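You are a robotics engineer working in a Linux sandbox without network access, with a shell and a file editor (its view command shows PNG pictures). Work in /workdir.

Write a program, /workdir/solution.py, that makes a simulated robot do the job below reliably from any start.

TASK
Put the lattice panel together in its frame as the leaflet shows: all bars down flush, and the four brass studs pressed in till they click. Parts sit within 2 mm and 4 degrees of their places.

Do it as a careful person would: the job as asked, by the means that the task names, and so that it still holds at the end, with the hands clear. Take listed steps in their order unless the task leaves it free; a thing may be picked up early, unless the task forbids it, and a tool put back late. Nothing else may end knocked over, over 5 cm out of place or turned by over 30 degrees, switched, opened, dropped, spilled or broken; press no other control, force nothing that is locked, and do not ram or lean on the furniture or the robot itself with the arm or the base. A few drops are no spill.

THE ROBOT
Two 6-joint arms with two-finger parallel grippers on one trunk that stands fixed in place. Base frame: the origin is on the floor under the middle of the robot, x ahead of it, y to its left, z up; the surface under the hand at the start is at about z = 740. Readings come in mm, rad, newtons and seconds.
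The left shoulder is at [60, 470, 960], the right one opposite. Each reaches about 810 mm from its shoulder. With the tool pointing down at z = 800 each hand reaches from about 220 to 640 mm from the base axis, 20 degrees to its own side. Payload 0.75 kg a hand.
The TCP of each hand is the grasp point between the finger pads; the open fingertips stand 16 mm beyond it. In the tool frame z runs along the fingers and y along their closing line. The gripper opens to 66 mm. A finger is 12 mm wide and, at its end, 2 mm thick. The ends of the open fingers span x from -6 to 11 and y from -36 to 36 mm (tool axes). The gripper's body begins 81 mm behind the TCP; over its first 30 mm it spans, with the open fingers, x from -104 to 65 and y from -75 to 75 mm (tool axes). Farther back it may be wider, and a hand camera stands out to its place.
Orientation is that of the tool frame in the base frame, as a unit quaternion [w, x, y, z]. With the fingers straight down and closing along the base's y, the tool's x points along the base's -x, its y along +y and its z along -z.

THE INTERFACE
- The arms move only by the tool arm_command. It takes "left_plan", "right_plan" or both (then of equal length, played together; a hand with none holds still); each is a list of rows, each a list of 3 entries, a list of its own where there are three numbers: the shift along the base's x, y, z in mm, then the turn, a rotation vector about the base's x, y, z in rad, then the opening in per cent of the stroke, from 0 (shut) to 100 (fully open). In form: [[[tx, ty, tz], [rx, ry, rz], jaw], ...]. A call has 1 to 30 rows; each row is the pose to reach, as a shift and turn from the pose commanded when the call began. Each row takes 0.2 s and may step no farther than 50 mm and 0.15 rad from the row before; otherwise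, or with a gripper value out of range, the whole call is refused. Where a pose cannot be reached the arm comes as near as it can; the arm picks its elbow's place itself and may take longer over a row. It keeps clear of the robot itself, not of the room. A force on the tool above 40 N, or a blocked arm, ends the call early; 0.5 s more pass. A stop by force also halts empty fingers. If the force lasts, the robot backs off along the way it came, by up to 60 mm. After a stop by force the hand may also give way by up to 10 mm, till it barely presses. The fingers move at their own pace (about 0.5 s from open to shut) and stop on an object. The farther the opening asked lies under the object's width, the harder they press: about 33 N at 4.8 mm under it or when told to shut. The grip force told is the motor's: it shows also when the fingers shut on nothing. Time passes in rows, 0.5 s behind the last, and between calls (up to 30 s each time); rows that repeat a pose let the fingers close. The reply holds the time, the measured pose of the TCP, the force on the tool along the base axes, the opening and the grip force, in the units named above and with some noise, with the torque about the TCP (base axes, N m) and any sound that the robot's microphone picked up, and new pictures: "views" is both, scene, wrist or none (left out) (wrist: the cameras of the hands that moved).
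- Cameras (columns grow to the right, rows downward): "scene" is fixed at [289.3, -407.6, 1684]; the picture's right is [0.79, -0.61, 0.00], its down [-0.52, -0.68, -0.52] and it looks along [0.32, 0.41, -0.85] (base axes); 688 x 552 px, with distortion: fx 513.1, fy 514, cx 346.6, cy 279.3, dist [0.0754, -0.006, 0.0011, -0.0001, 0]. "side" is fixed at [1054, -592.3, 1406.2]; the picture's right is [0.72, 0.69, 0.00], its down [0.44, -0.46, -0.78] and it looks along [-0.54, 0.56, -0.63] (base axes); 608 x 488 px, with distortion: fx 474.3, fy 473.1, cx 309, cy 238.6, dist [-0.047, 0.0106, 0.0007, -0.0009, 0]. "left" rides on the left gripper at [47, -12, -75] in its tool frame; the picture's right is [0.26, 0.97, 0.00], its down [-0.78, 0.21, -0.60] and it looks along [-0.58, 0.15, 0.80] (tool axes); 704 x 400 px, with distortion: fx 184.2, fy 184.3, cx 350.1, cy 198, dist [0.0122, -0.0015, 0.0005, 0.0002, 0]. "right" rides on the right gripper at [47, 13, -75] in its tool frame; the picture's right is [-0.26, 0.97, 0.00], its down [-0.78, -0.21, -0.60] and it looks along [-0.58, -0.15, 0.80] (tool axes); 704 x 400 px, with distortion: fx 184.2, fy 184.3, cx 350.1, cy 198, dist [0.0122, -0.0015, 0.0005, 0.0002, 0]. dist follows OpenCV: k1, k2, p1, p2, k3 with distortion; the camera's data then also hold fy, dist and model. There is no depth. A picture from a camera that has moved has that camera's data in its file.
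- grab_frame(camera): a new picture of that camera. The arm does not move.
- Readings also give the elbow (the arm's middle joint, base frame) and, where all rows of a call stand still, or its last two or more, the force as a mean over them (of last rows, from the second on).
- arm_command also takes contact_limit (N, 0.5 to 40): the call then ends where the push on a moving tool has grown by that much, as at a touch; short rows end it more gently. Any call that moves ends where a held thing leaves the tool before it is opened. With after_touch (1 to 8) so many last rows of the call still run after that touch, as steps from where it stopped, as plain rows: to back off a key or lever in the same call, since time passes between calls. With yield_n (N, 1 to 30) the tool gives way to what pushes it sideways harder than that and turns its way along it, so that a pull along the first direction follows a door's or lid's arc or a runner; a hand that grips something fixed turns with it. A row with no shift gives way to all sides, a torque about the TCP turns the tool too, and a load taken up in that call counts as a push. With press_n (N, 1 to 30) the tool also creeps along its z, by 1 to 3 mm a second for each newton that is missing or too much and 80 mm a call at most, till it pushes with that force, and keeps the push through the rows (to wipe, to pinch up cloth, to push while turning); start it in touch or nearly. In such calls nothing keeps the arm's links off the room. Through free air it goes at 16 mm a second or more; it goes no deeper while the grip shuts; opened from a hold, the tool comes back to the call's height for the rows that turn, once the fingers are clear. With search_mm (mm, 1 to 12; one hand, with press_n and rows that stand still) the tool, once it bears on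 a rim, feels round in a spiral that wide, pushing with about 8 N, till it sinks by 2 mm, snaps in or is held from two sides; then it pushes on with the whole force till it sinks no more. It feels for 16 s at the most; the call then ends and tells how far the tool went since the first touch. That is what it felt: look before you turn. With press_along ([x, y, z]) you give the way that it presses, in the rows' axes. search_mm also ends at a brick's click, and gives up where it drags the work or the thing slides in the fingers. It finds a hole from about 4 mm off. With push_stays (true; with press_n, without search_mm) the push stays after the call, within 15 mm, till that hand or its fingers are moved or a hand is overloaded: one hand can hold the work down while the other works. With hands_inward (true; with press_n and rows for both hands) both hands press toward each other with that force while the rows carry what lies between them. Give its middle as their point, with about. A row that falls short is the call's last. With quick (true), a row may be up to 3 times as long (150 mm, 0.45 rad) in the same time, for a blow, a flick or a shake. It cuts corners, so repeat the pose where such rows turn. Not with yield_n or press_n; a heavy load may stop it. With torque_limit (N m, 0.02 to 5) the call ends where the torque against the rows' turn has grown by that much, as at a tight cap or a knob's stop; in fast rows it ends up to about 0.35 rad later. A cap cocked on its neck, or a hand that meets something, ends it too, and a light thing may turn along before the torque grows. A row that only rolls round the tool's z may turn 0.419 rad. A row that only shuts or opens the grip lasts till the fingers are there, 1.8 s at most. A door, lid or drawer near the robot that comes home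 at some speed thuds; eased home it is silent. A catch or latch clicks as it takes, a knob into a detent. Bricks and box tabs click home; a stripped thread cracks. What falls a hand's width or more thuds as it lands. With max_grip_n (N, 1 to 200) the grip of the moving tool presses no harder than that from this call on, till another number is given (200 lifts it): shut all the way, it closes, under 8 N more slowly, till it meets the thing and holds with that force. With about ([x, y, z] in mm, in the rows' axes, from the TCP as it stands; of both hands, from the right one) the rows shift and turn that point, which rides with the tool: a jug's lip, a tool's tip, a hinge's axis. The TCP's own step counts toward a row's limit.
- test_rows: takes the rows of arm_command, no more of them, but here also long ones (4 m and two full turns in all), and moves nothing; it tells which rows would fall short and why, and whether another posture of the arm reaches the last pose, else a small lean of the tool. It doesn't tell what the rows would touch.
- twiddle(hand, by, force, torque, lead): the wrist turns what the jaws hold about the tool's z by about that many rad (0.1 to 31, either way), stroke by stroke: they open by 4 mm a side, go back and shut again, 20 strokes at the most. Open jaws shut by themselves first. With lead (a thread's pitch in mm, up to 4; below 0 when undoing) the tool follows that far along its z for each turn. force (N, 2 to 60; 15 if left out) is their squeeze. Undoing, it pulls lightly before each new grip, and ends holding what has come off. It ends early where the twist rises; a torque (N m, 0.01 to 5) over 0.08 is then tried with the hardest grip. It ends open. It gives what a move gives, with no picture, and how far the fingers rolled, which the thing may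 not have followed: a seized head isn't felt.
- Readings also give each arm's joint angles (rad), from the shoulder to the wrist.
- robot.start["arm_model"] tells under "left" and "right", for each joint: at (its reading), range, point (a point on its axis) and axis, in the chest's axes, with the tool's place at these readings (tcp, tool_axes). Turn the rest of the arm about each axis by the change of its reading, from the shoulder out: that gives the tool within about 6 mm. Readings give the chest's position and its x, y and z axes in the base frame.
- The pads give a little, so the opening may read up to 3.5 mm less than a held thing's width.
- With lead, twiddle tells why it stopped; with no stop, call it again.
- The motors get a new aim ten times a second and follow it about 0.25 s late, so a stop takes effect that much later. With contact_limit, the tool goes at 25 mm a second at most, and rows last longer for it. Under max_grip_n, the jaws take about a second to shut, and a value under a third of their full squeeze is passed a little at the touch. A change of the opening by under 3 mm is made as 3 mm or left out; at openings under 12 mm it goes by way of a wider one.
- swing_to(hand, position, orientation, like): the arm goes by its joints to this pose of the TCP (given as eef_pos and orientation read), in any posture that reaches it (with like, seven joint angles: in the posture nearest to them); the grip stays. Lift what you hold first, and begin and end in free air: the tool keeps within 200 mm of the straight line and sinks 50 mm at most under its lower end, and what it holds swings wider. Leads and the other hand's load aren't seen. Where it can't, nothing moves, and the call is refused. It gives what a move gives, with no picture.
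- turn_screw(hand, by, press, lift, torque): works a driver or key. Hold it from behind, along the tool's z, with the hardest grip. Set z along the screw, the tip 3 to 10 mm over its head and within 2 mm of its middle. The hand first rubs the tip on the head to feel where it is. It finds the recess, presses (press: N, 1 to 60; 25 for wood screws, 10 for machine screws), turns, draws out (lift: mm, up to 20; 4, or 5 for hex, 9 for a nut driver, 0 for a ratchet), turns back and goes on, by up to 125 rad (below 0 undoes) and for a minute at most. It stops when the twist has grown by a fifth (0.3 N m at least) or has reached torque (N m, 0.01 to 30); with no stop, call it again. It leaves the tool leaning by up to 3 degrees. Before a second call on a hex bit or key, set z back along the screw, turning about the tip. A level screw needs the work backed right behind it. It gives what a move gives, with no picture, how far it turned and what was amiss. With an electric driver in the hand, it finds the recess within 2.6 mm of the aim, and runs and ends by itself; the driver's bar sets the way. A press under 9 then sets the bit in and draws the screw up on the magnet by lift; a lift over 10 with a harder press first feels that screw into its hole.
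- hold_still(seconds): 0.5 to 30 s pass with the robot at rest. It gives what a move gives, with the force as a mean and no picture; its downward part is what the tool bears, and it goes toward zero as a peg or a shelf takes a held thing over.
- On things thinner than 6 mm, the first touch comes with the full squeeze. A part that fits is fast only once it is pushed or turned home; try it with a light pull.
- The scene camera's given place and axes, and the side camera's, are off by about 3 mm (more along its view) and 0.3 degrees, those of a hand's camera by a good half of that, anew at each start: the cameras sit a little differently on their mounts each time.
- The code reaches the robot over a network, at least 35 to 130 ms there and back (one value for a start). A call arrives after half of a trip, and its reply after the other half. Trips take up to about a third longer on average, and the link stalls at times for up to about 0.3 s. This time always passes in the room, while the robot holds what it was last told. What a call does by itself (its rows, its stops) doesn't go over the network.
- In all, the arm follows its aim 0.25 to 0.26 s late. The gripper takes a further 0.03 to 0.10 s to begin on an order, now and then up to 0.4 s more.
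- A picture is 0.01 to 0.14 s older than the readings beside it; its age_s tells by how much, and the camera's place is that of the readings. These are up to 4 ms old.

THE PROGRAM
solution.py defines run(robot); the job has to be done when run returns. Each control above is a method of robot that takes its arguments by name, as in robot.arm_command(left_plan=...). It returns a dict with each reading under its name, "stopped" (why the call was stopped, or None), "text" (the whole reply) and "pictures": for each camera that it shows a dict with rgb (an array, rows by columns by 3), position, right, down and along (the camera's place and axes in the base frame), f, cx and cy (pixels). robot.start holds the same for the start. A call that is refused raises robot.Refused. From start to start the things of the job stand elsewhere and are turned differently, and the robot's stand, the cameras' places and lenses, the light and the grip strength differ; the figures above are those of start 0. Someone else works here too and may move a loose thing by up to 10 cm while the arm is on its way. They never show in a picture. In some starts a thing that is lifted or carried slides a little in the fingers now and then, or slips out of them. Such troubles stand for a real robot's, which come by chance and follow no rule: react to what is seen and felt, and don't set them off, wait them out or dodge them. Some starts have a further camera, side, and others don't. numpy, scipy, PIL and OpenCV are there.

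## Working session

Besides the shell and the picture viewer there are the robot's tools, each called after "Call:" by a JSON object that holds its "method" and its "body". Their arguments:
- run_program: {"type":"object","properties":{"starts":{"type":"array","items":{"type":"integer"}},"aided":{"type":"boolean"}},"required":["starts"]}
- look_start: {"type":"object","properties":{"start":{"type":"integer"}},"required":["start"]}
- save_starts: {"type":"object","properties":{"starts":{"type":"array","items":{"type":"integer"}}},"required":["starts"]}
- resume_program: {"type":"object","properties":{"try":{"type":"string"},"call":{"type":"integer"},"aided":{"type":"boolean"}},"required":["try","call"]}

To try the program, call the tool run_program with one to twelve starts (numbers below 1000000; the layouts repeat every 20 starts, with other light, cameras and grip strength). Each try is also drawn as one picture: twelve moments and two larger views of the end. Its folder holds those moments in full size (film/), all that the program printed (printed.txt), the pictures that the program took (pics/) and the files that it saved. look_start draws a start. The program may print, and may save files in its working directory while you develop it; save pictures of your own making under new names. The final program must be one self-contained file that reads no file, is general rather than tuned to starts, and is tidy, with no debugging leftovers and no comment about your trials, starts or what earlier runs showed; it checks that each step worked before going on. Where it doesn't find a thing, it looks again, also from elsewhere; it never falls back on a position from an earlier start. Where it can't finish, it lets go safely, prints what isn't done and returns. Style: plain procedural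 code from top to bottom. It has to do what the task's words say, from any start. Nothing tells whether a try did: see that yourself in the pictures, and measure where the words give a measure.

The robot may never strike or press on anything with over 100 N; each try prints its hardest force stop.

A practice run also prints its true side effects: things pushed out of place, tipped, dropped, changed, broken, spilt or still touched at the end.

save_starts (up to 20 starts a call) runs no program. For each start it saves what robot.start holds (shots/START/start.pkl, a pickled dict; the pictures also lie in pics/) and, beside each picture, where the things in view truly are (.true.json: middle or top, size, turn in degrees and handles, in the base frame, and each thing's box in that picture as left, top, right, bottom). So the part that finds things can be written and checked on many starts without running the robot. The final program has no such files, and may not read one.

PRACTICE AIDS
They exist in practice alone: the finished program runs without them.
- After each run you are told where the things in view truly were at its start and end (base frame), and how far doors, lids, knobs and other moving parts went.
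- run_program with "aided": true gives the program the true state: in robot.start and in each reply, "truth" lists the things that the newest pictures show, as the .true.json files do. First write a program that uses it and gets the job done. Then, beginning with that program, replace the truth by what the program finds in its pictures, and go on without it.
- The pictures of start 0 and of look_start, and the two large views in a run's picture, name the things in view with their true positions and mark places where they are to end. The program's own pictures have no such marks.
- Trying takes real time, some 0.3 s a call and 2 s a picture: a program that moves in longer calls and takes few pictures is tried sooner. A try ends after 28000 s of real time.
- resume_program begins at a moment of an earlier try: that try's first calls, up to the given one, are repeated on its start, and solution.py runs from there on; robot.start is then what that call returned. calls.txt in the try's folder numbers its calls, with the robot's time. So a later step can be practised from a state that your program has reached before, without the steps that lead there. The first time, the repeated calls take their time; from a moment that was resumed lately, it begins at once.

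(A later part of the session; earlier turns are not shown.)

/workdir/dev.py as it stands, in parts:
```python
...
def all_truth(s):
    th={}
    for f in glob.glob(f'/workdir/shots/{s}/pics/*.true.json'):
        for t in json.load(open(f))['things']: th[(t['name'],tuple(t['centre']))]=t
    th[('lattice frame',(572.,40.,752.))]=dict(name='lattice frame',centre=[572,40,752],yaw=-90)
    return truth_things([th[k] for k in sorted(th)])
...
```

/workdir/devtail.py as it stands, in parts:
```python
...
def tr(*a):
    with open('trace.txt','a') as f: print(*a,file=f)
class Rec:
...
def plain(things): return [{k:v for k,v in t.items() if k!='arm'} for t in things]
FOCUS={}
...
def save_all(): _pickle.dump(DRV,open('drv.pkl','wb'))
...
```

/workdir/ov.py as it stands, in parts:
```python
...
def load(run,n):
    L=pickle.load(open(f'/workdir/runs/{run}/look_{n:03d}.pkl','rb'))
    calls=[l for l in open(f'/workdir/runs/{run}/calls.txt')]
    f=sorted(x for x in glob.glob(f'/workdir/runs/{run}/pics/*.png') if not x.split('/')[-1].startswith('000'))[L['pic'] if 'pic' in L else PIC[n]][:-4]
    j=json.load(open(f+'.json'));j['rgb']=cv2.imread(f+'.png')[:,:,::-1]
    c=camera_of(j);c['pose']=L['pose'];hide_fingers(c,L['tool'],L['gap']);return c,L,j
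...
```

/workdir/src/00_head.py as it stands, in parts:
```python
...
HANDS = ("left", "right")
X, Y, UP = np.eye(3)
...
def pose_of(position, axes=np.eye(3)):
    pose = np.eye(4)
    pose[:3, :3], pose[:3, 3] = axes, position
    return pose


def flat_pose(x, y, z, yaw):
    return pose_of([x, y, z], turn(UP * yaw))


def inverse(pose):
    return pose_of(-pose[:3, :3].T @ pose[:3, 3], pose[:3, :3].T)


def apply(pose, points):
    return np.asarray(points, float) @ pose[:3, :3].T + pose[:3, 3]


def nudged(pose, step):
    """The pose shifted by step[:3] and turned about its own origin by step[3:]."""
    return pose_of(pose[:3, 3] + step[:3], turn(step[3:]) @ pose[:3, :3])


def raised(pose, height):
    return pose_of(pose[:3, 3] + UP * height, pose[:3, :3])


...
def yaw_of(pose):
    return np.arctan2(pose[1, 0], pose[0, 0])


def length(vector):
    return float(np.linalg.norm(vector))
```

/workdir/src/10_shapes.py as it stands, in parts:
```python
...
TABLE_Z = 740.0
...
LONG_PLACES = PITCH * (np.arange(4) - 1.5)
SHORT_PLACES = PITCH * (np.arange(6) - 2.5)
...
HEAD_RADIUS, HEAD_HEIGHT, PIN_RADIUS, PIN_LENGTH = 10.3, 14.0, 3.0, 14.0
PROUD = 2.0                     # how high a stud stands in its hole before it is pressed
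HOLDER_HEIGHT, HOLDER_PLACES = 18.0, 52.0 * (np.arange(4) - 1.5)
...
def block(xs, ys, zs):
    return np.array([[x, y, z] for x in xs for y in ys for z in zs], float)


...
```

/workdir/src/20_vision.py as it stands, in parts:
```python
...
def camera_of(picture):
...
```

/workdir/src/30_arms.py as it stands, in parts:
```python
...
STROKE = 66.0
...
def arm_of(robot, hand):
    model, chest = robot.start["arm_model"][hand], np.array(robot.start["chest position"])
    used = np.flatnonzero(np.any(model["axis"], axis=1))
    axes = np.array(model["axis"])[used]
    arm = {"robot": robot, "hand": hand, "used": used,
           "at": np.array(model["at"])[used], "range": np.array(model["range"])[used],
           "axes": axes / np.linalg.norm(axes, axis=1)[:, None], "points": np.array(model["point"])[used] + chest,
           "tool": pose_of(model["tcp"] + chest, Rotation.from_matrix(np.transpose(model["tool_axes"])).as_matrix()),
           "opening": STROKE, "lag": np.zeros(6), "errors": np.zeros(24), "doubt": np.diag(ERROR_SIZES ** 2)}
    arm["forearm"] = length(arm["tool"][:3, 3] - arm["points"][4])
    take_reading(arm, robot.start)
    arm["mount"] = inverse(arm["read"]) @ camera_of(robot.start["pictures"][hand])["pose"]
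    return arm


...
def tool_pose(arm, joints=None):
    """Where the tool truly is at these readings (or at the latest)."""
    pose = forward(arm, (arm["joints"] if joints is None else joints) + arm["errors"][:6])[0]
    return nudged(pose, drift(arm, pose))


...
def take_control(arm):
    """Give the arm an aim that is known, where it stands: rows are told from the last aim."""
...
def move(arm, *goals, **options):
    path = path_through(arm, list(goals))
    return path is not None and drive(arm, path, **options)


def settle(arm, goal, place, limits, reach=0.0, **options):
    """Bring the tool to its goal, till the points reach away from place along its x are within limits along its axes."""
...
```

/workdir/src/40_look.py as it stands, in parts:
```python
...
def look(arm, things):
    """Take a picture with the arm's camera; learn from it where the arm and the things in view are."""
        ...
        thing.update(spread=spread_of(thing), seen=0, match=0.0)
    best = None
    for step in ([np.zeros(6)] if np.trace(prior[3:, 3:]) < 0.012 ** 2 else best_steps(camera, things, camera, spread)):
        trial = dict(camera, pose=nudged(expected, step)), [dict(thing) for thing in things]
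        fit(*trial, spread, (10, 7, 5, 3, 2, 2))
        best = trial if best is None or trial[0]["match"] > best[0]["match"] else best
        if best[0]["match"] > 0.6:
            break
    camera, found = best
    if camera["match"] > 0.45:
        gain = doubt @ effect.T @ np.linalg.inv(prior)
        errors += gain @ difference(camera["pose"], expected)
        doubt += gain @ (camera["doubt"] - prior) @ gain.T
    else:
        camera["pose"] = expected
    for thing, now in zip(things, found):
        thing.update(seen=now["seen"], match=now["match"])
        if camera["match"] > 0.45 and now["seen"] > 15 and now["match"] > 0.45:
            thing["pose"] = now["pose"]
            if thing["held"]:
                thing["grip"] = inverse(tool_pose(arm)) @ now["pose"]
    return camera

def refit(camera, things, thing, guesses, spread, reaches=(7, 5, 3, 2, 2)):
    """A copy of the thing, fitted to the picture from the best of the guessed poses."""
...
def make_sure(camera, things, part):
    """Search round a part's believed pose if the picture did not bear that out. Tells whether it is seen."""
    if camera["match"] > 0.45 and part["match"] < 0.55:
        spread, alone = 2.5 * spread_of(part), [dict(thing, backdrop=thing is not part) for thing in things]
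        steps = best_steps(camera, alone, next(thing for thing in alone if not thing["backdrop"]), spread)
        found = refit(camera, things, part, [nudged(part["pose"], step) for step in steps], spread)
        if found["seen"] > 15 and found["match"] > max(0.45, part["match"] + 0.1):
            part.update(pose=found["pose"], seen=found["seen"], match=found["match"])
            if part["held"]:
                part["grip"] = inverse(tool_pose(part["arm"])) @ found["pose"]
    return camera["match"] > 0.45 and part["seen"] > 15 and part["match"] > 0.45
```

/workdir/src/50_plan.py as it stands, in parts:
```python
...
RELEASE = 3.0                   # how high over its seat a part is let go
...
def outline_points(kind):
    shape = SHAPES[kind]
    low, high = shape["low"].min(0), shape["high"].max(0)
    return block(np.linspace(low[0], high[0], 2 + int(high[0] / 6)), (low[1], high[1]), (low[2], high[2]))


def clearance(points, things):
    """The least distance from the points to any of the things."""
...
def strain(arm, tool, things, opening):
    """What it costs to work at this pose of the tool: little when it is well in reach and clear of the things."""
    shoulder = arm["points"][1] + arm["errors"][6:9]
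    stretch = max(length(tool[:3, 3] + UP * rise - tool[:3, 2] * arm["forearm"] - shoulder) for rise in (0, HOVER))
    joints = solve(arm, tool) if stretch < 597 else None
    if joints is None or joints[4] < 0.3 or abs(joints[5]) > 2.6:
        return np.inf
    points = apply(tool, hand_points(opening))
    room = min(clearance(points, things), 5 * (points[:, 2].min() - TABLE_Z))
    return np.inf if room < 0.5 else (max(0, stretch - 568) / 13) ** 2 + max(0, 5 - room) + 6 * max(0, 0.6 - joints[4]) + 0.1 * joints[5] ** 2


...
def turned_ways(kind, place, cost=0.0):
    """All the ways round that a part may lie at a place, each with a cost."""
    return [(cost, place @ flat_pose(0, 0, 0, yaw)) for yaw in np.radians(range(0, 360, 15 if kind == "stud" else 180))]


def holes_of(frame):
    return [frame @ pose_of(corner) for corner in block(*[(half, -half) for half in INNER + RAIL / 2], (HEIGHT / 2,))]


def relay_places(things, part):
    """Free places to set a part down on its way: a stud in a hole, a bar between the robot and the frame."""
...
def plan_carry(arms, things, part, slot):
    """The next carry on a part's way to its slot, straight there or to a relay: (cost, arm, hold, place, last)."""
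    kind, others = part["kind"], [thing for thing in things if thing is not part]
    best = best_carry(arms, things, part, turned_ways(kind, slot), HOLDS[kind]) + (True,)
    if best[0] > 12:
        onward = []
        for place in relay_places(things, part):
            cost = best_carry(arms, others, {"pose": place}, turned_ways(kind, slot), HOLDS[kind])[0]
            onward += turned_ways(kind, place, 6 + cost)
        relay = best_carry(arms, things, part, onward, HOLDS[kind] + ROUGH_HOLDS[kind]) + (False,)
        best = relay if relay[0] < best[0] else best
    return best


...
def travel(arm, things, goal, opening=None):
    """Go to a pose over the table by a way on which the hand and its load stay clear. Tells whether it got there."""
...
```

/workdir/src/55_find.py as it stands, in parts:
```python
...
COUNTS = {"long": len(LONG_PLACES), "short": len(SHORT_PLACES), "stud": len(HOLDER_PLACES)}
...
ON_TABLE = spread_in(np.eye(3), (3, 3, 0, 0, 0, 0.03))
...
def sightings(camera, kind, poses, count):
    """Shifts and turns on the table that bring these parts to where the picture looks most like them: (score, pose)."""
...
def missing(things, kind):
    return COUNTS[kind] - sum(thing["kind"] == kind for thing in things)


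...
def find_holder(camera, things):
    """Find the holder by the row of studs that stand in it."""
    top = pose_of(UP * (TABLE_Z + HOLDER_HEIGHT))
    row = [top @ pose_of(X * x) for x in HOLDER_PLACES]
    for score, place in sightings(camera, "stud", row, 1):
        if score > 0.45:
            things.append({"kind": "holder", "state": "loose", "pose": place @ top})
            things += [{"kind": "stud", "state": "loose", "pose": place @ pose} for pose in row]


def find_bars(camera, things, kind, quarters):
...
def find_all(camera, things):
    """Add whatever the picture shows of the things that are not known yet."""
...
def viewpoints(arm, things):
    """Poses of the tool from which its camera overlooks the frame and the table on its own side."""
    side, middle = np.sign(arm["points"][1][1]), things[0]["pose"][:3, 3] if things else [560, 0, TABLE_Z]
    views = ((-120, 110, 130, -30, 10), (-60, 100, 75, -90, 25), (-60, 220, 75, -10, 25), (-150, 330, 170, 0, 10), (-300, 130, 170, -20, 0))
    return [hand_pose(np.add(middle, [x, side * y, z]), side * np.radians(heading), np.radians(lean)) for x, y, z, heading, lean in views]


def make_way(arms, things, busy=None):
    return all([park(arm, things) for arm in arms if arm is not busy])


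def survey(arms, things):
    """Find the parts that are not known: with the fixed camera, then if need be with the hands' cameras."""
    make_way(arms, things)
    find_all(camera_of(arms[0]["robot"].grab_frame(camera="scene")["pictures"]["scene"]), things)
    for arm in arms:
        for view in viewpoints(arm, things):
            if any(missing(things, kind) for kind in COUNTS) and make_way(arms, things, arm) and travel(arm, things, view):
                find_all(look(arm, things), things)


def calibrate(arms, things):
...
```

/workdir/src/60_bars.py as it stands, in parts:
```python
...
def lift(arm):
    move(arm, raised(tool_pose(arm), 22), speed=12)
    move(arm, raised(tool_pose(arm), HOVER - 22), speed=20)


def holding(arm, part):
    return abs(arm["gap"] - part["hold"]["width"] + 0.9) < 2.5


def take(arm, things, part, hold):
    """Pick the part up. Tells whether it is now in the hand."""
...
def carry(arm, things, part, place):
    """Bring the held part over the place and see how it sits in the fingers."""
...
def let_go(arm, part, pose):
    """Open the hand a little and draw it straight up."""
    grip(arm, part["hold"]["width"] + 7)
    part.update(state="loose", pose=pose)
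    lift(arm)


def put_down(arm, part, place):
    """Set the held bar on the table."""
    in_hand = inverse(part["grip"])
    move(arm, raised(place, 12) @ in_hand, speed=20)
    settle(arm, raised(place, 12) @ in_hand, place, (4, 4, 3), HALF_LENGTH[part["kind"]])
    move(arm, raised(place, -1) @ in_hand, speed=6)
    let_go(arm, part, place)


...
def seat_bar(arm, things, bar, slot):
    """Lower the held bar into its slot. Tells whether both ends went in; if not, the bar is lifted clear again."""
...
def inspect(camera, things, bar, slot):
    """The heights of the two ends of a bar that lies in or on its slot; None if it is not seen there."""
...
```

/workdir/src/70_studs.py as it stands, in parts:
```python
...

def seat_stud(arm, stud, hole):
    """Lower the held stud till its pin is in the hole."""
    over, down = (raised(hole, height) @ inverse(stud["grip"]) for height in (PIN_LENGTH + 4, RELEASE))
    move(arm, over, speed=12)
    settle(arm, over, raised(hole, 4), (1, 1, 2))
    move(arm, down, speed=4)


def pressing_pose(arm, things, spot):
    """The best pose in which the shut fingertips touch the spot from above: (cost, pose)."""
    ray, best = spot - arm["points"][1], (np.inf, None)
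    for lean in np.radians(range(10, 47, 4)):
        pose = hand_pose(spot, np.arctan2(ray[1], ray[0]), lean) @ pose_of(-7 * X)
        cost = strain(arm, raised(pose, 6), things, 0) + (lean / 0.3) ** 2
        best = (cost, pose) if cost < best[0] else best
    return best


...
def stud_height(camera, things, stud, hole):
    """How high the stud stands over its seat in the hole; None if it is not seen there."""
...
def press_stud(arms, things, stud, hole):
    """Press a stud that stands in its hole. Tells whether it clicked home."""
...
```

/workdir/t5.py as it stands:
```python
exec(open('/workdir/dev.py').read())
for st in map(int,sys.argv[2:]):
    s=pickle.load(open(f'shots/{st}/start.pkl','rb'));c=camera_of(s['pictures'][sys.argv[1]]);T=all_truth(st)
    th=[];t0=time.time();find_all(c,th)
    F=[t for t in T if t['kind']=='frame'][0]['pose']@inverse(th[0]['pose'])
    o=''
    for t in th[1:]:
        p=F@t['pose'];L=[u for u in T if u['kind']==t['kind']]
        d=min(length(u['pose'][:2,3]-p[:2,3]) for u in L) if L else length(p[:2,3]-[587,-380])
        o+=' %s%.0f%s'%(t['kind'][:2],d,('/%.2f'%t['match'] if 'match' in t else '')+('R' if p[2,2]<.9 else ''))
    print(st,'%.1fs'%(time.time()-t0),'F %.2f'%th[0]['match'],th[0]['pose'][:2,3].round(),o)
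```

```bash
cd /workdir && python3 - <<'E'
def sub(f,a,b):
    s=open(f).read();assert a in s,(f,a);open(f,'w').write(s.replace(a,b))
sub('src/40_look.py','    if camera["match"] > 0.45 and part["match"] < 0.55:\n','    if part["match"] < 0.5 or camera["match"] <= 0.45:\n')
sub('src/40_look.py','found["match"] > max(0.45, part["match"] + 0.1):','found["match"] > 0.5:')
sub('src/40_look.py','    return camera["match"] > 0.45 and part["seen"] > 15 and part["match"] > 0.45','    return part["seen"] > 15 and part["match"] > 0.45')
sub('src/50_plan.py','(max(0, stretch - 568) / 13) ** 2','(max(0, stretch - 570) / 8) ** 2')
sub('src/50_plan.py','    if best[0] > 12:','    if best[0] > 9:')
s=open('src/55_find.py').read()
s=s[:s.index('def survey')]+'''def survey(arms, things):
    """Find what is not known, with the fixed camera and then the hands'; these also teach each arm its errors."""
    make_way(arms, things)
    find_all(camera_of(arms[0]["robot"].grab_frame(camera="scene")["pictures"]["scene"]), things)
    for arm in arms:
        for view in viewpoints(arm, things):
            wanted = arm["good looks"] < 3 or any(missing(things, kind) for kind in COUNTS)
            if wanted and make_way(arms, things, arm) and travel(arm, things, view, STROKE / 2):
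                find_all(look(arm, things), things)
'''
s=s.replace('''    for score, place in sightings(camera, "stud", row, 1):
        if score > 0.45:
            things.append({"kind": "holder", "state": "loose", "pose": place @ top})
            things += [{"kind": "stud", "state": "loose", "pose": place @ pose} for pose in row]
''','''    for score, place in sightings(camera, "stud", row, 1):
        guesses = [nudged(place @ top, np.r_[shift, 0, 0, 0]) for shift in block((-7, 0, 7), (-7, 0, 7), (0,))]
        holder = refit(camera, things, {"kind": "holder", "state": "loose"}, guesses, ON_TABLE, (3, 2, 2))
        if score > 0.45 and holder["match"] > 0.45:
            things += [holder] + [{"kind": "stud", "state": "loose", "pose": holder["pose"] @ pose_of(X * x)} for x in HOLDER_PLACES]
''')
open('src/55_find.py','w').write(s)
sub('src/30_arms.py','"opening": STROKE, "lag"','"good looks": 0, "opening": STROKE, "lag"')
sub('src/40_look.py','''        doubt += gain @ (camera["doubt"] - prior) @ gain.T
''','''        doubt += gain @ (camera["doubt"] - prior) @ gain.T
        arm["good looks"] += 1
''')
sub('src/40_look.py','''    camera, found = best
''','''    camera, found = best
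''')
s=open('src/70_studs.py').read()
s=s[:s.index('def seat_stud')]+'''def seat_stud(arm, things, stud, hole):
    """Lower the held stud till its pin is in the hole. Tells whether it went in; if not, it is lifted clear again."""
    for aside in np.array([0 * X, 0 * X, X, Y, -X, -Y]) * 0.8:
        over, entered, down = (hole @ pose_of(aside + UP * height) @ inverse(stud["grip"]) for height in (PIN_LENGTH + 4, 7, RELEASE))
        move(arm, over, speed=12)
        settle(arm, over, raised(hole, 4), (0.8, 0.8, 2))
        move(arm, entered, speed=4)
        if (tool_pose(arm) @ stud["grip"])[2, 3] - hole[2, 3] < PIN_LENGTH - 3.5:
            move(arm, down, speed=4)
            if holding(arm, stud) and (tool_pose(arm) @ stud["grip"])[2, 3] - hole[2, 3] < 8:
                return True
        move(arm, raised(hole, 30) @ inverse(stud["grip"]), speed=8)
        if not holding(arm, stud):
            break
        make_sure(look(arm, things), things, stud)
    return False


'''+s[s.index('def pressing_pose'):]
open('src/70_studs.py','w').write(s)
E
cat > src/80_main.py <<'E'


# ---------------------------------------------------------------- the job

NAMES = {"long": "long bar", "short": "short bar", "stud": "stud"}


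def slots_of(things):
    """The places to fill, in order. Short bars start in the middle; studs go first to the holes far from them."""
    frame, studs = things[0]["pose"], [thing["pose"][:3, 3] for thing in things if thing["kind"] == "stud"] or [np.zeros(3)]
    slots = [("long", frame @ flat_pose(0, y, 0, 0)) for y in LONG_PLACES]
    slots += [("short", frame @ flat_pose(x, 0, 0, np.pi / 2)) for x in SHORT_PLACES[[3, 2, 1, 0, 4, 5]]]
    return slots + [("stud", hole) for hole in sorted(holes_of(frame), key=lambda hole: -length(hole[:3, 3] - studs[-1] * [0, 1, 1]))]


def forget(things, part):
    things[:] = [thing for thing in things if thing is not part]


def lower_into(arm, things, part, place, last):
    """Set the held part down at the place and let go. Tells whether it got there."""
    if not carry(arm, things, part, place):
        return False
    if part["kind"] == "stud":
        return seat_stud(arm, things, part, place) and let_go(arm, part, raised(place, PROUD))
    if last:
        return seat_bar(arm, things, part, place) and let_go(arm, part, place)
    return put_down(arm, part, place)


def set_aside(arm, things, part, origin):
    """Free the hand of a part that could not be placed: at a relay, where it came from, or straight down."""
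    others = [thing for thing in things if thing is not part]
    places = [way for place in relay_places(things, part) + [origin] for _, way in turned_ways(part["kind"], place)]
    places.sort(key=lambda place: strain(arm, raised(place, RELEASE) @ inverse(part["grip"]), others, part["hold"]["width"] + 7))
    for place in places[:3]:
        if holding(arm, part) and lower_into(arm, things, part, place, False):
            return
    if holding(arm, part):
        points = apply(tool_pose(arm) @ part["grip"], outline_points(part["kind"]))
        drop = next(d for d in range(1000) if points[:, 2].min() - d < TABLE_Z or clearance(points - UP * d, others) < 1)
        move(arm, raised(tool_pose(arm), -drop), speed=8)
    let_go(arm, part, tool_pose(arm) @ part["grip"])
    forget(things, part)


def finish(arms, things, part, slot, camera):
    """See that a part that was let go in its slot is home, and press it if it is a stud. It stays loose if not."""
    if part["kind"] == "stud":
        height = stud_height(camera, things, part, slot)
        home = height is not None and height < 5 and press_stud(arms, things, part, slot)
    else:
        height = inspect(camera, things, part, slot)
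        home = height is not None and height.max() < 3
    if home:
        part.update(state="home", pose=slot)
    elif height is None:
        forget(things, part)
    return home


def fill(arms, things, kind, slot):
    """Bring a part of this kind home in the slot, carry by carry. Tells whether that was done."""
    for _ in range(9):
        if missing(things, kind):
            survey(arms, things)
        plans = [plan_carry(arms, things, part, slot) + (part,) for part in things if part["kind"] == kind and part["state"] == "loose"]
        _, arm, hold, place, last, part = min(plans + [(1e3, None, None, None, None, None)], key=lambda plan: plan[0])
        if arm is None or not make_way(arms, things, arm):
            return False
        origin = part["pose"]
        if take(arm, things, part, hold) and lower_into(arm, things, part, place, last):
            camera = look(arm, things)
            if last and finish(arms, things, part, place, camera):
                return True
        else:
            hold["cost"] += 1.5
            if part["state"] == "held":
                set_aside(arm, things, part, origin)
            else:
                forget(things, part)
    return False


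def run(robot):
    arms, things = [arm_of(robot, hand) for hand in HANDS], []
    for arm in arms:
        take_control(arm)
    survey(arms, things)
    slots = slots_of(things) if things else []
    while slots and fill(arms, things, *slots[0]):
        slots.pop(0)
    make_way(arms, things)
    if not things:
        print("Not done: the frame was not found.")
    elif slots:
        print("Not done:", ", ".join(NAMES[kind] for kind, _ in slots), "still to be put in.")
    else:
        print("Done: all bars are flush and the four studs have clicked.")
E
python3 - <<'E'
def sub(f,a,b):
    s=open(f).read();assert a in s,(f,a);open(f,'w').write(s.replace(a,b))
sub('/workdir/src/60_bars.py','''    part.update(state="loose", pose=pose)
    lift(arm)
''','''    part.update(state="loose", pose=pose)
    lift(arm)
    return True
''')
sub('/workdir/src/60_bars.py','''    move(arm, raised(place, -1) @ in_hand, speed=6)
    let_go(arm, part, place)
''','''    return move(arm, raised(place, -1) @ in_hand, speed=6) and holding(arm, part) and let_go(arm, part, place)
''')
E
cat > exp21.py <<'E'
RESUME=None
def wrap(name,pre=None,post=None):
    f=globals()[name]
    def g(*a,**k):
        if pre: pre(*a,**k)
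        r=f(*a,**k)
        if post: post(r,*a,**k)
        return r
    globals()[name]=g
G={}
def save_state(arms,things,*a):
    n=arms[0]['robot'].n
    A=[{k:v for k,v in a.items() if k not in('robot','reply')} for a in arms]
    _pickle.dump((A,plain(things),n),open('state_%03d.pkl'%n,'wb'))
def pre_take(arm,things,part,hold):
    save_state(G['arms'],things)
    tr('TAKE call',arm['robot'].n,'t %.0f'%arm['robot'].t,part['kind'],part['pose'][:3,3],arm['hand'],desc(hold),'strain %.1f'%strain(arm,part['pose']@hold['take'],[t for t in things if t is not part],hold['opening']));FOCUS.update(part=part,place=part['pose'])
wrap('take',pre_take,lambda r,arm,*a:tr('  took',r,arm['gap']))
def pre_lower(arm,things,part,place,last):
    tr('  TO',place[:2,3],last,'strain %.1f'%strain(arm,raised(place,RELEASE)@inverse(part['grip']),[t for t in things if t is not part],part['hold']['width']+7));FOCUS.update(part=part,place=place)
wrap('lower_into',pre_lower,lambda r,arm,*a:tr('  lowered',r,'call',arm['robot'].n) if r else tr('  LOWER FAILED call',arm['robot'].n,arm['gap']))
def pre_survey(arms,things): G['arms']=arms;FOCUS.clear();save_state(arms,things);tr('SURVEY call',arms[0]['robot'].n,[missing(things,k) for k in COUNTS])
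def post_survey(r,arms,things):
    tr('  found',' '.join('%s(%.0f,%.0f,%.0f%s)'%(t['kind'][:2],*t['pose'][:2,3],np.degrees(yaw_of(t['pose'])),'' if t['pose'][2,2]>.99 else ' ROLLED %.1f'%t['pose'][2,2]) for t in things if t['state']!='home'))
wrap('survey',pre_survey,post_survey)
wrap('set_aside',lambda *a:tr('SET ASIDE'))
wrap('finish',None,lambda r,*a:tr('  home' if r else '  NOT HOME'))
wrap('travel',None,lambda r,*a,**k:None if r else tr('  TRAVEL FAILED'))
wrap('dip',lambda arm,bar,slot,aside:tr('  DIP AGAIN',aside) if aside else None)
GAPS=[]
wrap('take_reading',None,lambda r,arm,reply:GAPS.append((getattr(arm['robot'],'n',0),arm['hand'],arm['gap'],reply.get('t'))))
_run=run
def run(robot):
    robot=Rec(robot)
    try:
        if not RESUME: return _run(robot)
        arms,things,robot.n=_pickle.load(open('/workdir/runs/%s/state_%03d.pkl'%RESUME,'rb'));G['arms']=arms
        for a in arms: a['robot']=robot
        for kind,slot in slots_of(things):
            if not any(t['state']=='home' and length(t['pose'][:3,3]-slot[:3,3])<5 for t in things) and not fill(arms,things,kind,slot): tr('GAVE UP');break
        make_way(arms,things)
    finally: save_all();_pickle.dump(GAPS,open('gaps.pkl','wb'))
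E
./mk.sh exp21.py; python3 t5.py scene 0 1 2 5 10 14 | cut -c1-80; cat > t2.py <<'E'
exec(open('dev.py').read())
def desc(h):
    T=h['take'];z=T[:3,2]
    return '%s k=%d lean=%.0f head=%.0f'%('tooth' if h['across'][0] else 'side',round(h['pads'][0]/42),np.degrees(np.arccos(-h['pose'][2,2])),np.degrees(np.arctan2(-h['pose'][1,0],-h['pose'][0,0])))+(' roll=%.0f'%np.degrees(np.arcsin(T[2,1])) if abs(T[2,1])>.01 else '')
for st in map(int,sys.argv[2:]):
    s=pickle.load(open(f'shots/{st}/start.pkl','rb'))
    class R: start=s
    arms=[arm_of(R,h) for h in HANDS]
    th=all_truth(st);th=[t for t in th if t['kind']=='frame']+[t for t in th if t['kind']!='frame']+[dict(kind='holder',pose=flat_pose(587,-380,758,0))]
    for t in th:t['state']='loose'
    out='start %d %s'%(st,[missing(th,k) for k in COUNTS])
    for kind,slot in slots_of(th):
        for _ in range(4):
            t0=time.time()
            plans=[plan_carry(arms,th,p,slot)+(p,) for p in th if p['kind']==kind and p['state']=='loose']
            if not plans: break
            cost,arm,hold,place,last,bar=min(plans,key=lambda p:p[0])
            if arm is None: print('  NO PLAN',kind,[(p[-1]['pose'][:2,3],np.degrees(yaw_of(p[-1]['pose']))) for p in plans]);break
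            if sys.argv[1]=='v':print('  %s %s %4.0f -> %s %s %s cost %.1f  %.1fs'%(kind,bar['pose'][:2,3],np.degrees(yaw_of(bar['pose'])),place[:2,3],arm['hand'],desc(hold),cost,time.time()-t0))
            out+=' %s%s%.0f'%(arm['hand'][0] if last else arm['hand'][0].upper(),'r' if 'roll' in desc(hold) else '',cost)
            bar['pose']=place
            if last:bar['state']='home';break
    print(out)
E
python3 t2.py v 1
```

```text
0 5.3s F 0.61 [575.  48.]  ho5/0.97 st5 st5 st5 st5 sh7/0.70 sh5/0.66 sh5/0.66 s
1 5.5s F 0.50 [565.  54.]  ho3/0.95 st3 st3 st3 st2 sh5/0.78 lo2/0.93 lo1/0.87 l
2 3.1s F 0.77 [578.  51.]  ho3/0.95 st3 st3 st3 st3 sh2/0.78 sh2/0.80 sh3/0.69 s
5 5.0s F 0.57 [574.  39.]  ho1/1.00 st1 st1 st1 st1 sh0/0.82 sh0/0.64 sh1/0.76 s
10 2.9s F 0.87 [575.  49.]  ho2/0.99 st2 st2 st2 st2 sh2/0.94 sh3/0.72 sh3/0.62 
14 4.9s F 0.81 [572.  51.]  ho3/0.95 st4 st3 st3 st3 sh5/0.85 sh3/0.60 sh7/0.77 
  long [ 616. -230.]   -4 -> [509.  40.] right side k=-2 lean=20 head=-0 cost 1.7  0.1s
  long [ 537. -182.]   -2 -> [551.  40.] right side k=-2 lean=40 head=-0 cost 4.2  0.2s
  long [ 611. -327.]    3 -> [393.  40.] right side k=0 lean=15 head=-0 cost 10.2  1.5s
  long [393.  40.]   90 -> [593.  40.] left side k=2 lean=40 head=180 cost 4.2  1.0s
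  long [ 568. -280.]   -3 -> [393. -60.] right side k=0 lean=15 head=-0 cost 12.5  0.9s
  long [393. -60.]   90 -> [635.  40.] left tooth k=2 lean=35 head=-90 cost 6.4  0.1s
  short [573. 403.]  -89 -> [572.  19.] left side k=-2 lean=25 head=-0 cost 5.6  1.4s
  short [513. 415.]  -84 -> [572.  61.] left side k=-2 lean=10 head=-0 cost 3.3  0.8s
  short [385. 338.] -121 -> [572. 103.] left side k=1 lean=10 head=180 cost 2.7  0.6s
  short [610. 363.]  -91 -> [572. 145.] left side k=-1 lean=5 head=-0 cost 2.0  0.5s
  short [647. 366.]  -88 -> [393.  90.] left side k=0 lean=15 head=-0 roll=15 cost 14.6  1.1s
  short [393.  90.]  -90 -> [572. -23.] right side k=2 lean=20 head=180 cost 5.1  0.6s
  short [710. 386.] -103 -> [393. -10.] left side k=0 lean=15 head=180 roll=-25 cost 14.5  0.5s
  short [393. -10.]   90 -> [572. -65.] right side k=-2 lean=10 head=-0 cost 3.1  0.1s
  stud [ 561. -380.]  -90 -> [ 461. -113.] right tooth k=0 lean=15 head=100 cost 14.8  3.1s
  stud [ 461. -113.]  -60 -> [683. 193.] left side k=0 lean=40 head=-0 cost 5.8  1.6s
  stud [ 613. -380.]  -90 -> [ 461. -113.] right tooth k=0 lean=15 head=100 cost 15.1  2.1s
  stud [ 461. -113.]  -60 -> [461. 193.] left side k=0 lean=40 head=-0 cost 6.1  1.0s
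  stud [ 665. -380.]  -90 -> [ 683. -113.] right tooth k=0 lean=45 head=140 cost 7.1  0.3s
  stud [ 509. -380.]  -90 -> [ 461. -113.] right tooth k=0 lean=15 head=140 cost 3.1  0.2s
start 1 [0, 0, 0] r2 r4 R10 l4 R12 l6 l6 l3 l3 l2 Lr15 r5 Lr15 r3 R15 l6 R15 l6 r7 r3
```

```bash
cd /workdir && (python3 t2.py q $(seq 0 9) > /tmp/a.txt & python3 t2.py q $(seq 10 19) > /tmp/b.txt; wait; cat /tmp/a.txt /tmp/b.txt)
```

```text
start 0 [0, 0, 0] r1 r5 R10 l4 R12 l6 l6 l3 l3 l2 Lr15 r5 Lr15 r3 R15 l6 R15 l6 r7 r3
start 1 [0, 0, 0] r2 r4 R10 l4 R12 l6 l6 l3 l3 l2 Lr15 r5 Lr15 r3 R15 l6 R15 l6 r7 r3
start 2 [0, 0, 0] r2 r5 R10 l4 R12 l6 l6 l3 l3 l2 Lr15 r5 Lr15 r3 R15 l6 R15 l6 r7 r3
start 3 [0, 0, 0] r1 r5 R10 l4 R13 l6 l6 l3 l3 l2 Lr15 r5 Lr15 r3 R15 l6 R15 l6 r7 r3
start 4 [0, 0, 0] r2 r5 R10 l4 R12 l6 l6 l3 l3 l2 Lr15 r5 Lr15 r3 R15 l6 R15 l6 r7 r3
start 5 [0, 0, 0] r2 r5 R10 l4 R13 l6 l6 l3 l3 l2 Lr15 r5 Lr15 r3 R15 l6 R15 l6 r7 r3
start 6 [0, 0, 0] r1 r6 R10 l4 R13 l6 l6 l3 l3 l2 Lr15 r5 Lr13 r3 R15 l6 R15 l6 r7 r3
start 7 [0, 0, 0] r1 r5 R10 l4 R12 l6 l6 l3 l3 l2 Lr15 r5 Lr15 r3 R15 l6 R15 l6 r7 r3
start 8 [0, 0, 0] r2 r5 R10 l4 R12 l6 l6 l3 l3 l2 Lr15 r5 Lr15 r3 R15 l6 R15 l6 r7 r3
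start 9 [0, 0, 0] r2 r5 R10 l4 R12 l6 l6 l3 l3 l2 Lr15 r5 Lr15 r3 R15 l6 R15 l6 r7 r3
start 10 [0, 0, 0] r2 r5 R10 l4 R13 l6 l6 l3 l3 l2 Lr15 r5 Lr18 r3 R15 l6 R15 l6 r7 r3
start 11 [0, 0, 0] r1 r5 R10 l4 R13 l6 l6 l3 l3 l2 Lr15 r5 Lr14 r3 R15 l6 R15 l6 r7 r3
start 12 [0, 0, 0] r2 r5 R10 l4 R12 l6 l6 l3 l3 l2 Lr15 r5 Lr15 r3 R15 l6 R15 l6 r7 r3
start 13 [0, 0, 0] r2 r5 R10 l4 R13 l6 l6 l3 l3 l2 Lr15 r5 Lr15 r3 R15 l6 R15 l6 r7 r3
start 14 [0, 0, 0] r2 r5 R10 l4 R12 l6 l6 l3 l3 l2 Lr15 r5 Lr14 r3 R15 l6 R15 l6 r7 r3
start 15 [0, 0, 0] r1 r5 R10 l4 R12 l6 l6 l3 l3 l2 Lr15 r5 Lr15 r3 R15 l6 R15 l6 r7 r3
start 16 [0, 0, 0] r2 r5 R10 l4 R12 l6 l6 l3 l3 l2 Lr15 r5 Lr15 r3 R15 l6 R15 l6 r7 r3
start 17 [0, 0, 0] r2 r4 R10 l4 R12 l6 l6 l3 l3 l2 Lr15 r5 Lr18 r3 R15 l6 R15 l6 r7 r3
start 18 [0, 0, 0] r2 r5 R10 l4 R12 l6 l6 l3 l3 l2 L14 r5 Lr13 r3 R15 l6 R15 l6 r7 r3
start 19 [0, 0, 0] r1 r5 R10 l4 R12 l6 l6 l3 l3 l2 Lr15 r5 Lr15 r3 R15 l6 R15 l6 r7 r3
```

Call:
{"method": "run_program", "body": {"starts": [3,0]}}

```text
start 3: the program ran to its end; ended at 496 s after 376 calls; force stops 0; side effects: none; picture: runs/021_start3/film.png
truly, at the start (base frame, mm): long teak bar middle [604.0, -181.0, 752.0], turned -3.0 degrees; long teak bar middle [585.0, -221.0, 752.0], turned 1.0 degrees; long teak bar middle [586.0, -265.0, 752.0], turned 0.0 degrees; long teak bar middle [620.0, -320.0, 752.0], turned 3.0 degrees; short ash bar middle [448.0, 380.0, 752.0], turned -77.0 degrees; short ash bar middle [533.0, 420.0, 752.0], turned -89.0 degrees; short ash bar middle [576.0, 347.0, 752.0], turned -91.0 degrees; short ash bar middle [612.0, 369.0, 752.0], turned -90.0 degrees; short ash bar middle [649.0, 353.0, 752.0], turned -93.0 degrees; short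 ash bar middle [702.0, 376.0, 752.0], turned -89.0 degrees; brass stud middle [509.0, -380.0, 758.0], turned -90.0 degrees; brass stud middle [561.0, -380.0, 758.0], turned -90.0 degrees; brass stud middle [613.0, -380.0, 758.0], turned -90.0 degrees; brass stud middle [665.0, -380.0, 758.0], turned -90.0 degrees; lattice frame middle [572.0, 40.0, 752.0], turned -90.0 degrees
truly, at the end (base frame, mm): long teak bar middle [392.0, -102.0, 752.0], turned 90.0 degrees; long teak bar middle [585.0, -221.0, 752.0], turned 1.0 degrees; long teak bar middle [586.0, -265.0, 752.0], turned 0.0 degrees; long teak bar middle [620.0, -320.0, 752.0], turned 3.0 degrees; short ash bar middle [448.0, 380.0, 752.0], turned -77.0 degrees; short ash bar middle [533.0, 420.0, 752.0], turned -89.0 degrees; short ash bar middle [576.0, 347.0, 752.0], turned -91.0 degrees; short ash bar middle [612.0, 369.0, 752.0], turned -90.0 degrees; short ash bar middle [649.0, 353.0, 752.0], turned -93.0 degrees; short ash bar middle [702.0, 376.0, 752.0], turned -89.0 degrees; brass stud middle [509.0, -380.0, 758.0], turned -90.0 degrees; brass stud middle [561.0, -380.0, 758.0], turned -90.0 degrees; brass stud middle [613.0, -380.0, 758.0], turned -90.0 degrees; brass stud middle [665.0, -380.0, 758.0], turned -90.0 degrees; tool tray middle [395.0, -700.0, 757.0], turned -90.0 degrees; pocket level middle [467.0, -700.0, 760.0], turned -87.0 degrees
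Not done: long bar, long bar, long bar, long bar, short bar, short bar, short bar, short bar, short bar, short bar, stud, stud, stud, stud still to be put in.

start 0: the program ran to its end; ended at 1489 s after 879 calls; force stops 0; side effects: none; picture: runs/021_start0/film.png
truly, at the start (base frame, mm): long teak bar middle [702.0, -189.0, 752.0], turned 3.0 degrees; long teak bar middle [606.0, -230.0, 752.0], turned -1.0 degrees; long teak bar middle [622.0, -280.0, 752.0], turned -2.0 degrees; long teak bar middle [629.0, -328.0, 752.0], turned -4.0 degrees; short ash bar middle [369.0, 285.0, 752.0], turned -75.0 degrees; short ash bar middle [491.0, 403.0, 752.0], turned -85.0 degrees; short ash bar middle [563.0, 361.0, 752.0], turned -95.0 degrees; short ash bar middle [612.0, 410.0, 752.0], turned -93.0 degrees; short ash bar middle [656.0, 396.0, 752.0], turned -91.0 degrees; short ash bar middle [692.0, 386.0, 752.0], turned -90.0 degrees; brass stud middle [509.0, -380.0, 758.0], turned -90.0 degrees; brass stud middle [561.0, -380.0, 758.0], turned -90.0 degrees; brass stud middle [613.0, -380.0, 758.0], turned -90.0 degrees; brass stud middle [665.0, -380.0, 758.0], turned -90.0 degrees; lattice frame middle [572.0, 40.0, 752.0], turned -90.0 degrees
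truly, at the end (base frame, mm): long teak bar middle [510.0, 41.0, 752.0], turned 90.0 degrees; long teak bar middle [552.0, 41.0, 752.0], turned 90.0 degrees; long teak bar middle [635.0, 41.0, 752.0], turned 90.0 degrees; long teak bar middle [593.0, 41.0, 752.0], turned 90.0 degrees; short ash bar middle [312.0, 323.0, 747.0], turned -80.0 degrees; short ash bar middle [572.0, 62.0, 752.0], turned 0.0 degrees; short ash bar middle [572.0, 20.0, 758.0], turned 0.0 degrees; short ash bar middle [572.0, 104.0, 752.0], turned 0.0 degrees; short ash bar middle [573.0, 146.0, 752.0], turned 0.0 degrees; short ash bar middle [393.0, 88.0, 752.0], turned -91.0 degrees; brass stud middle [509.0, -380.0, 758.0], turned -90.0 degrees; brass stud middle [561.0, -380.0, 758.0], turned -90.0 degrees; brass stud middle [613.0, -380.0, 758.0], turned -90.0 degrees; brass stud middle [665.0, -380.0, 758.0], turned -90.0 degrees; tool tray middle [395.0, -700.0, 757.0], turned -90.0 degrees; pocket level middle [467.0, -700.0, 760.0], turned -87.0 degrees
Not done: short bar, short bar, stud, stud, stud, stud still to be put in.
```

```bash
cd /workdir; cut -c1-200 runs/021_start3/trace.txt | grep -v "settle . True" | grep -v "^  refit m[0-9./]*$" | head -120
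```

```text
SURVEY call 2 [4, 6, 4]
  look 7 l m0.85/1322 shift 4.6 94 F [-1.6  0.8 -2. ]
  look 9 l m0.88/1014 shift 3.0 6 F [-1.7  0.5 -1.4]
  look 11 l m0.86/1271 shift 0.6 1 F [ 2.3 -0.5 -1. ]
  look 14 r m0.84/1712 shift 6.9 75 F [-5.7 -5.  -1.1]
  look 16 r m0.74/904 shift 1.8 8 F [-7.  -3.7  0.7]
  look 18 r m0.82/1561 shift 1.3 3 F [ 1.5  0.6 -0.9]
  found fr(571,46,-90) ho(587,-373,0) st(509,-374,0) st(560,-374,0) st(613,-374,0) st(664,-374,0) sh(531,426,91) sh(446,385,103) sh(611,375,91) sh(647,358,86) sh(574,352,89) sh(699,381,91) lo(619,-314
TAKE call 18 t 39 long [ 600.3 -180.2  752. ] right side k=2 lean=25 head=180 strain 0.1
  look 20 r m0.79/1522 shift 0.3 1 | m0.41/325 x 0.0 y [ 0. -0.] z [0. 0.] F [ 0.   0.7 -1. ]
  refit m0.77/332 x 10.2 y [0.4 0.2] z [0. 0.]
  took True 13.0
  TO [507.6  45.4] True strain 0.2
  look 33 r m0.79/794 shift 0.9 3 held m0.47/169 grip p [-0.4  0.   0.7] r [1. 0. 1.] | m0.47/169 x 1.8 y [-1.6 -1.1] z [35.1 37.6] F [-4.5 -2.4 -0.5]
  refit m0.50/168 x 1.8 y [-1.8 -1. ] z [35.2 37.6]
  moved True x 3.4 y [1.  0.7] z [ 4.6 21.1]
  moved True x -3.8 y [-1.3 -2.2] z [ 7.8 19.9]
  settle 5 False [-6.5 -3.2  2.  -6.5 -3.2  2. ]
  moved True x -12.7 y [-0.8 -0.6] z [21.4 14.3]
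  look 44 r m0.68/698 shift 0.8 1 held m0.15/172 grip p [-0.4  0.   0.7] r [1. 0. 1.] | m0.15/172 x -12.9 y [-0.4 -0.7] z [21.5 14.4] F [-0.3 -0.3  8. ]
  refit m0.39/146 x -11.9 y [ 0.1 -0. ] z [-4.3 22.5]
  DIP AGAIN 0.7
  moved True x 1.3 y [1.4 1.3] z [ 4.8 20.5]
  moved True x -7.1 y [-2.2 -0.9] z [ 6.9 19.4]
  settle 5 False [-4.6 -2.4  1.2 -4.6 -2.4  1.2]
  moved True x -15.3 y [-0.1  0.1] z [20.3 14.2]
  look 58 r m0.67/682 shift 0.4 2 held m0.10/168 grip p [-0.4  0.   0.7] r [1. 0. 1.] | m0.10/168 x -15.7 y [-0.  -0.4] z [20.4 14.3] F [ 0.  -1.5  7.7]
  refit m0.39/145 x -14.7 y [-0.4  0.1] z [-4.6 22.5]
  DIP AGAIN -0.7
  moved True x 3.7 y [-1.6 -1.5] z [ 4.3 21.7]
  moved True x -8.8 y [-7.1 -5.6] z [ 7.6 20.5]
  settle 5 False [-4.9 -2.8  3.3 -4.9 -2.8  3.3]
  moved True x -18.2 y [-0.5 -0.6] z [20.4 13.3]
  look 74 r m0.69/652 shift 0.3 1 held m0.13/170 grip p [-0.4  0.   0.7] r [1. 0. 1.] | m0.13/170 x -18.3 y [-0.  -1.2] z [20.5 13.5] F [6.  4.3 7.8]
  refit m0.43/146 x -17.1 y [ 0.2 -0.8] z [-4.6 22.3]
  LOWER FAILED call 75 13.0
SET ASIDE
  TO [391.5  95.2] False strain 0.2
  look 78 r m0.73/574 shift 1.5 2 held m0.28/145 grip p [ 0.4 -0.1  1.7] r [   0. -112.    1.] | m0.28/145 x 1.0 y [-0.7 -0.4] z [33.5 36.4] F [-0.9 -1.3 -0.2]
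  refit m0.45/125 x -13.5 y [ 1.2 -0. ] z [28.6 30. ]
  lowered True call 85
TAKE call 86 t 131 long [391.5  95.2 752. ] left side k=-1 lean=15 head=-0 strain 0.1
  look 88 l m0.80/972 shift 1.2 1 | m0.69/304 x 1.7 y [ 8.3 -2.1] z [0. 0.] F [ 0.8 -0.8  0.6]
  took True 13.0
  TO [507.6  45.4] True strain 0.1
  look 98 l m0.74/806 shift 1.7 2 held m0.55/222 grip p [ 0.1 -0.1 -0.8] r [2. 5. 2.] | m0.55/222 x -0.3 y [-2.6 -0.2] z [35.9 38. ] F [-7.1  4.9  1.3]
  moved True x -4.3 y [0.6 1.8] z [19.8  3.3]
  moved True x 7.2 y [-4.2 -4.3] z [16.9  4.3]
  moved True x 14.6 y [-3.2 -5.5] z [4.5 8.1]
  look 113 l m0.70/753 shift 0.8 1 held m0.28/210 grip p [ 0.1 -0.1 -0.8] r [2. 5. 2.] | m0.28/210 x 14.1 y [-3.2 -6.1] z [4.9 8.2] F [ 1.  -1.2  1.1]
  refit m0.59/224 x 13.6 y [-4.  -5.7] z [-5.9 26.9]
  LOWER FAILED call 114 13.2
SET ASIDE
  TO [391.8 -54.8] False strain 0.0
  look 117 l m0.85/710 shift 0.9 2 held m0.71/228 grip p [-1.1 -0.2  0.5] r [  1. 104.   1.] | m0.71/228 x -3.4 y [-2.5 -4.6] z [37.  33.3] F [-3.8  4.8 -1.2]
  lowered True call 122
TAKE call 122 t 178 long [391.8 -54.8 752. ] left side k=0 lean=25 head=-0 strain 0.1
  look 124 l m0.85/908 shift 0.2 2 | m0.74/339 x 0.3 y [0.4 0.3] z [0. 0.] F [ 4.8 -5.4 -1.1]
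  took True 13.0
  TO [507.6  45.4] True strain 0.1
  look 135 l m0.80/694 shift 0.3 1 held m0.51/182 grip p [-0.  -0.1  1.4] r [ 1. 14. -0.] | m0.51/182 x 0.1 y [-1.  -4.4] z [35.3 36.8] F [ 1.7 -1.1 -1.3]
  moved True x -2.4 y [-0.1  0.6] z [18.2  1. ]
  moved True x 4.4 y [-3.5 -2.8] z [16.8  4.4]
  settle 5 False [ 6.1 -3.7 -0.6  6.1 -3.7 -0.6]
  moved True x 11.2 y [-0.8 -1.9] z [ 7.8 12.3]
  look 147 l m0.84/648 shift 0.3 1 held m0.70/184 grip p [ 0.8 -0.1  0.6] r [ 0. 99.  3.] | m0.70/184 x 13.1 y [-1.4 -1.8] z [-5.2 25. ] F [ 7.2 -5.3  5.4]
  refit m0.71/187 x 13.2 y [-1.5 -1.5] z [-5.8 25.4]
  LOWER FAILED call 148 13.0
SET ASIDE
  TO [391.7  -4.8] False strain 0.1
  look 151 l m0.88/668 shift 0.5 1 held m0.76/188 grip p [ 0.8 -0.2  0.4] r [  0. 104.   2.] | m0.76/188 x -1.7 y [-0.8 -1.8] z [36.1 34.3] F [-2.3  2.1 -0.6]
  lowered True call 156
TAKE call 156 t 221 long [391.7  -4.8 752. ] left side k=-1 lean=20 head=-0 strain 0.1
  look 158 l m0.84/854 shift 0.2 1 | m0.77/364 x -0.3 y [ 0.7 -0.5] z [0. 0.] F [ 4.5 -3.1 -1.8]
  took True 13.0
  TO [507.6  45.4] True strain 0.1
  look 170 l m0.75/745 shift 0.3 1 held m0.54/200 grip p [ 0.3 -0.3  0.5] r [ 0.  5. -1.] | m0.54/200 x -0.3 y [-0.4 -1.8] z [36.4 37. ] F [ 1.4 -1.3 -1.1]
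  moved True x -3.0 y [1.9 1.4] z [19.   1.7]
  moved True x 8.7 y [-6.5 -9.2] z [18.   4.4]
  settle 5 False [ 4.9 -2.3 -0.9  4.9 -2.3 -0.9]
  moved True x 16.1 y [-2.2 -2.8] z [4.5 7.8]
  look 185 l m0.68/707 shift 0.1 1 held m0.28/201 grip p [ 0.3 -0.3  0.5] r [ 0.  5. -1.] | m0.28/201 x 16.0 y [-2.8 -3. ] z [4.7 7.8] F [ 7.8 -5.2  2.7]
  refit m0.57/206 x 15.6 y [-2.6 -2.1] z [-5.8 26. ]
  LOWER FAILED call 186 13.0
SET ASIDE
  TO [391.8 -54.8] False strain 0.1
  look 189 l m0.82/695 shift 0.6 1 held m0.60/230 grip p [-0.7 -0.2  0.6] r [  1. 102.   2.] | m0.60/230 x -0.7 y [-0.9 -1.3] z [33.9 31.7] F [-0.7  0.8 -1.7]
  lowered True call 198
TAKE call 198 t 272 long [391.8 -54.8 752. ] left side k=-1 lean=25 head=-0 strain 0.1
  look 200 l m0.86/838 shift 0.2 1 | m0.80/312 x -0.0 y [-0.7 -0.7] z [0. 0.] F [ 5.9 -6.6 -0.8]
  took True 13.0
  TO [507.6  45.4] True strain 0.2
  look 208 l m0.76/700 shift 0.4 1 held m0.46/192 grip p [ 0.1 -0.2  0.1] r [ 1. 11.  2.] | m0.46/192 x 0.2 y [-1.2  0. ] z [35.3 36.1] F [ 3.3 -1.4 -1.1]
  refit m0.48/193 x 0.6 y [-1.3  0.8] z [34.9 36. ]
  moved True x -2.0 y [-0.1  2.2] z [18.1  0.6]
  moved True x 9.6 y [-5.8 -7.3] z [15.4  1.7]
  moved True x 17.2 y [-2.4 -3.7] z [4.6 7.7]
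  look 218 l m0.69/666 shift 0.4 2 held m0.27/196 grip p [ 0.1 -0.2  0.1] r [ 1. 11.  2.] | m0.27/196 x 17.0 y [-2.5 -4.4] z [4.6 7.9] F [-3.   1.6  1.8]
  refit m0.56/197 x 16.1 y [-2.6 -3.7] z [-5.8 27. ]
  LOWER FAILED call 219 13.0
SET ASIDE
  TO [391.8 -54.8] False strain 0.1
  look 222 l m0.83/671 shift 0.2 1 held m0.60/201 grip p [-1.  -0.3  0.6] r [  0. 113.  -1.] | m0.60/201 x -2.5 y [-1.2 -2. ] z [33.8 33.6] F [-2.1  2.5 -0.6]
  lowered True call 229
TAKE call 229 t 311 long [391.8 -54.8 752. ] left side k=0 lean=30 head=-0 strain 0.1
  look 231 l m0.87/817 shift 0.6 1 | m0.78/257 x 0.7 y [ 0.5 -0.2] z [0. 0.] F [-0.3 -0.3  0.3]
  took True 13.0
  TO [507.6  45.4] True strain 0.1
  look 248 l m0.88/670 shift 0.3 1 held m0.79/189 grip p [ 1.4 -0.2  1.4] r [1. 5. 0.] | m0.79/189 x 0.3 y [-0.  -1.9] z [41.2 39.1] F [-8.   5.5  0.1]
  moved True x -1.9 y [1.3 1.2] z [18.7  1.9]
  moved True x 6.6 y [-4.3 -3.9] z [19.1  5.6]
  settle 5 False [ 4.1 -3.3  0.   4.1 -3.3  0. ]
  moved True x 13.4 y [-0.7 -0.9] z [ 7.4 12.2]
  look 260 l m0.86/603 shift 0.2 1 held m0.70/181 grip p [ 0.6 -0.1  1.7] r [ 1. 88.  3.] | m0.70/181 x 13.4 y [-1.5 -0.7] z [-5.1 24.8] F [ 6.6 -4.1  5.7]
  refit m0.68/182 x 13.4 y [-1.7 -0.4] z [-5.1 24.9]
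  LOWER FAILED call 261 13.0
SET ASIDE
  TO [391.8 -54.8] False strain 0.1
  look 264 l m0.85/723 shift 0.4 1 held m0.72/184 grip p [ 0.6 -0.2  1.4] r [  1. 101.   2.] | m0.72/184 x -2.9 y [-0.8 -2. ] z [35.  37.6] F [ 1.9 -1.6 -1.4]
  lowered True call 271
```

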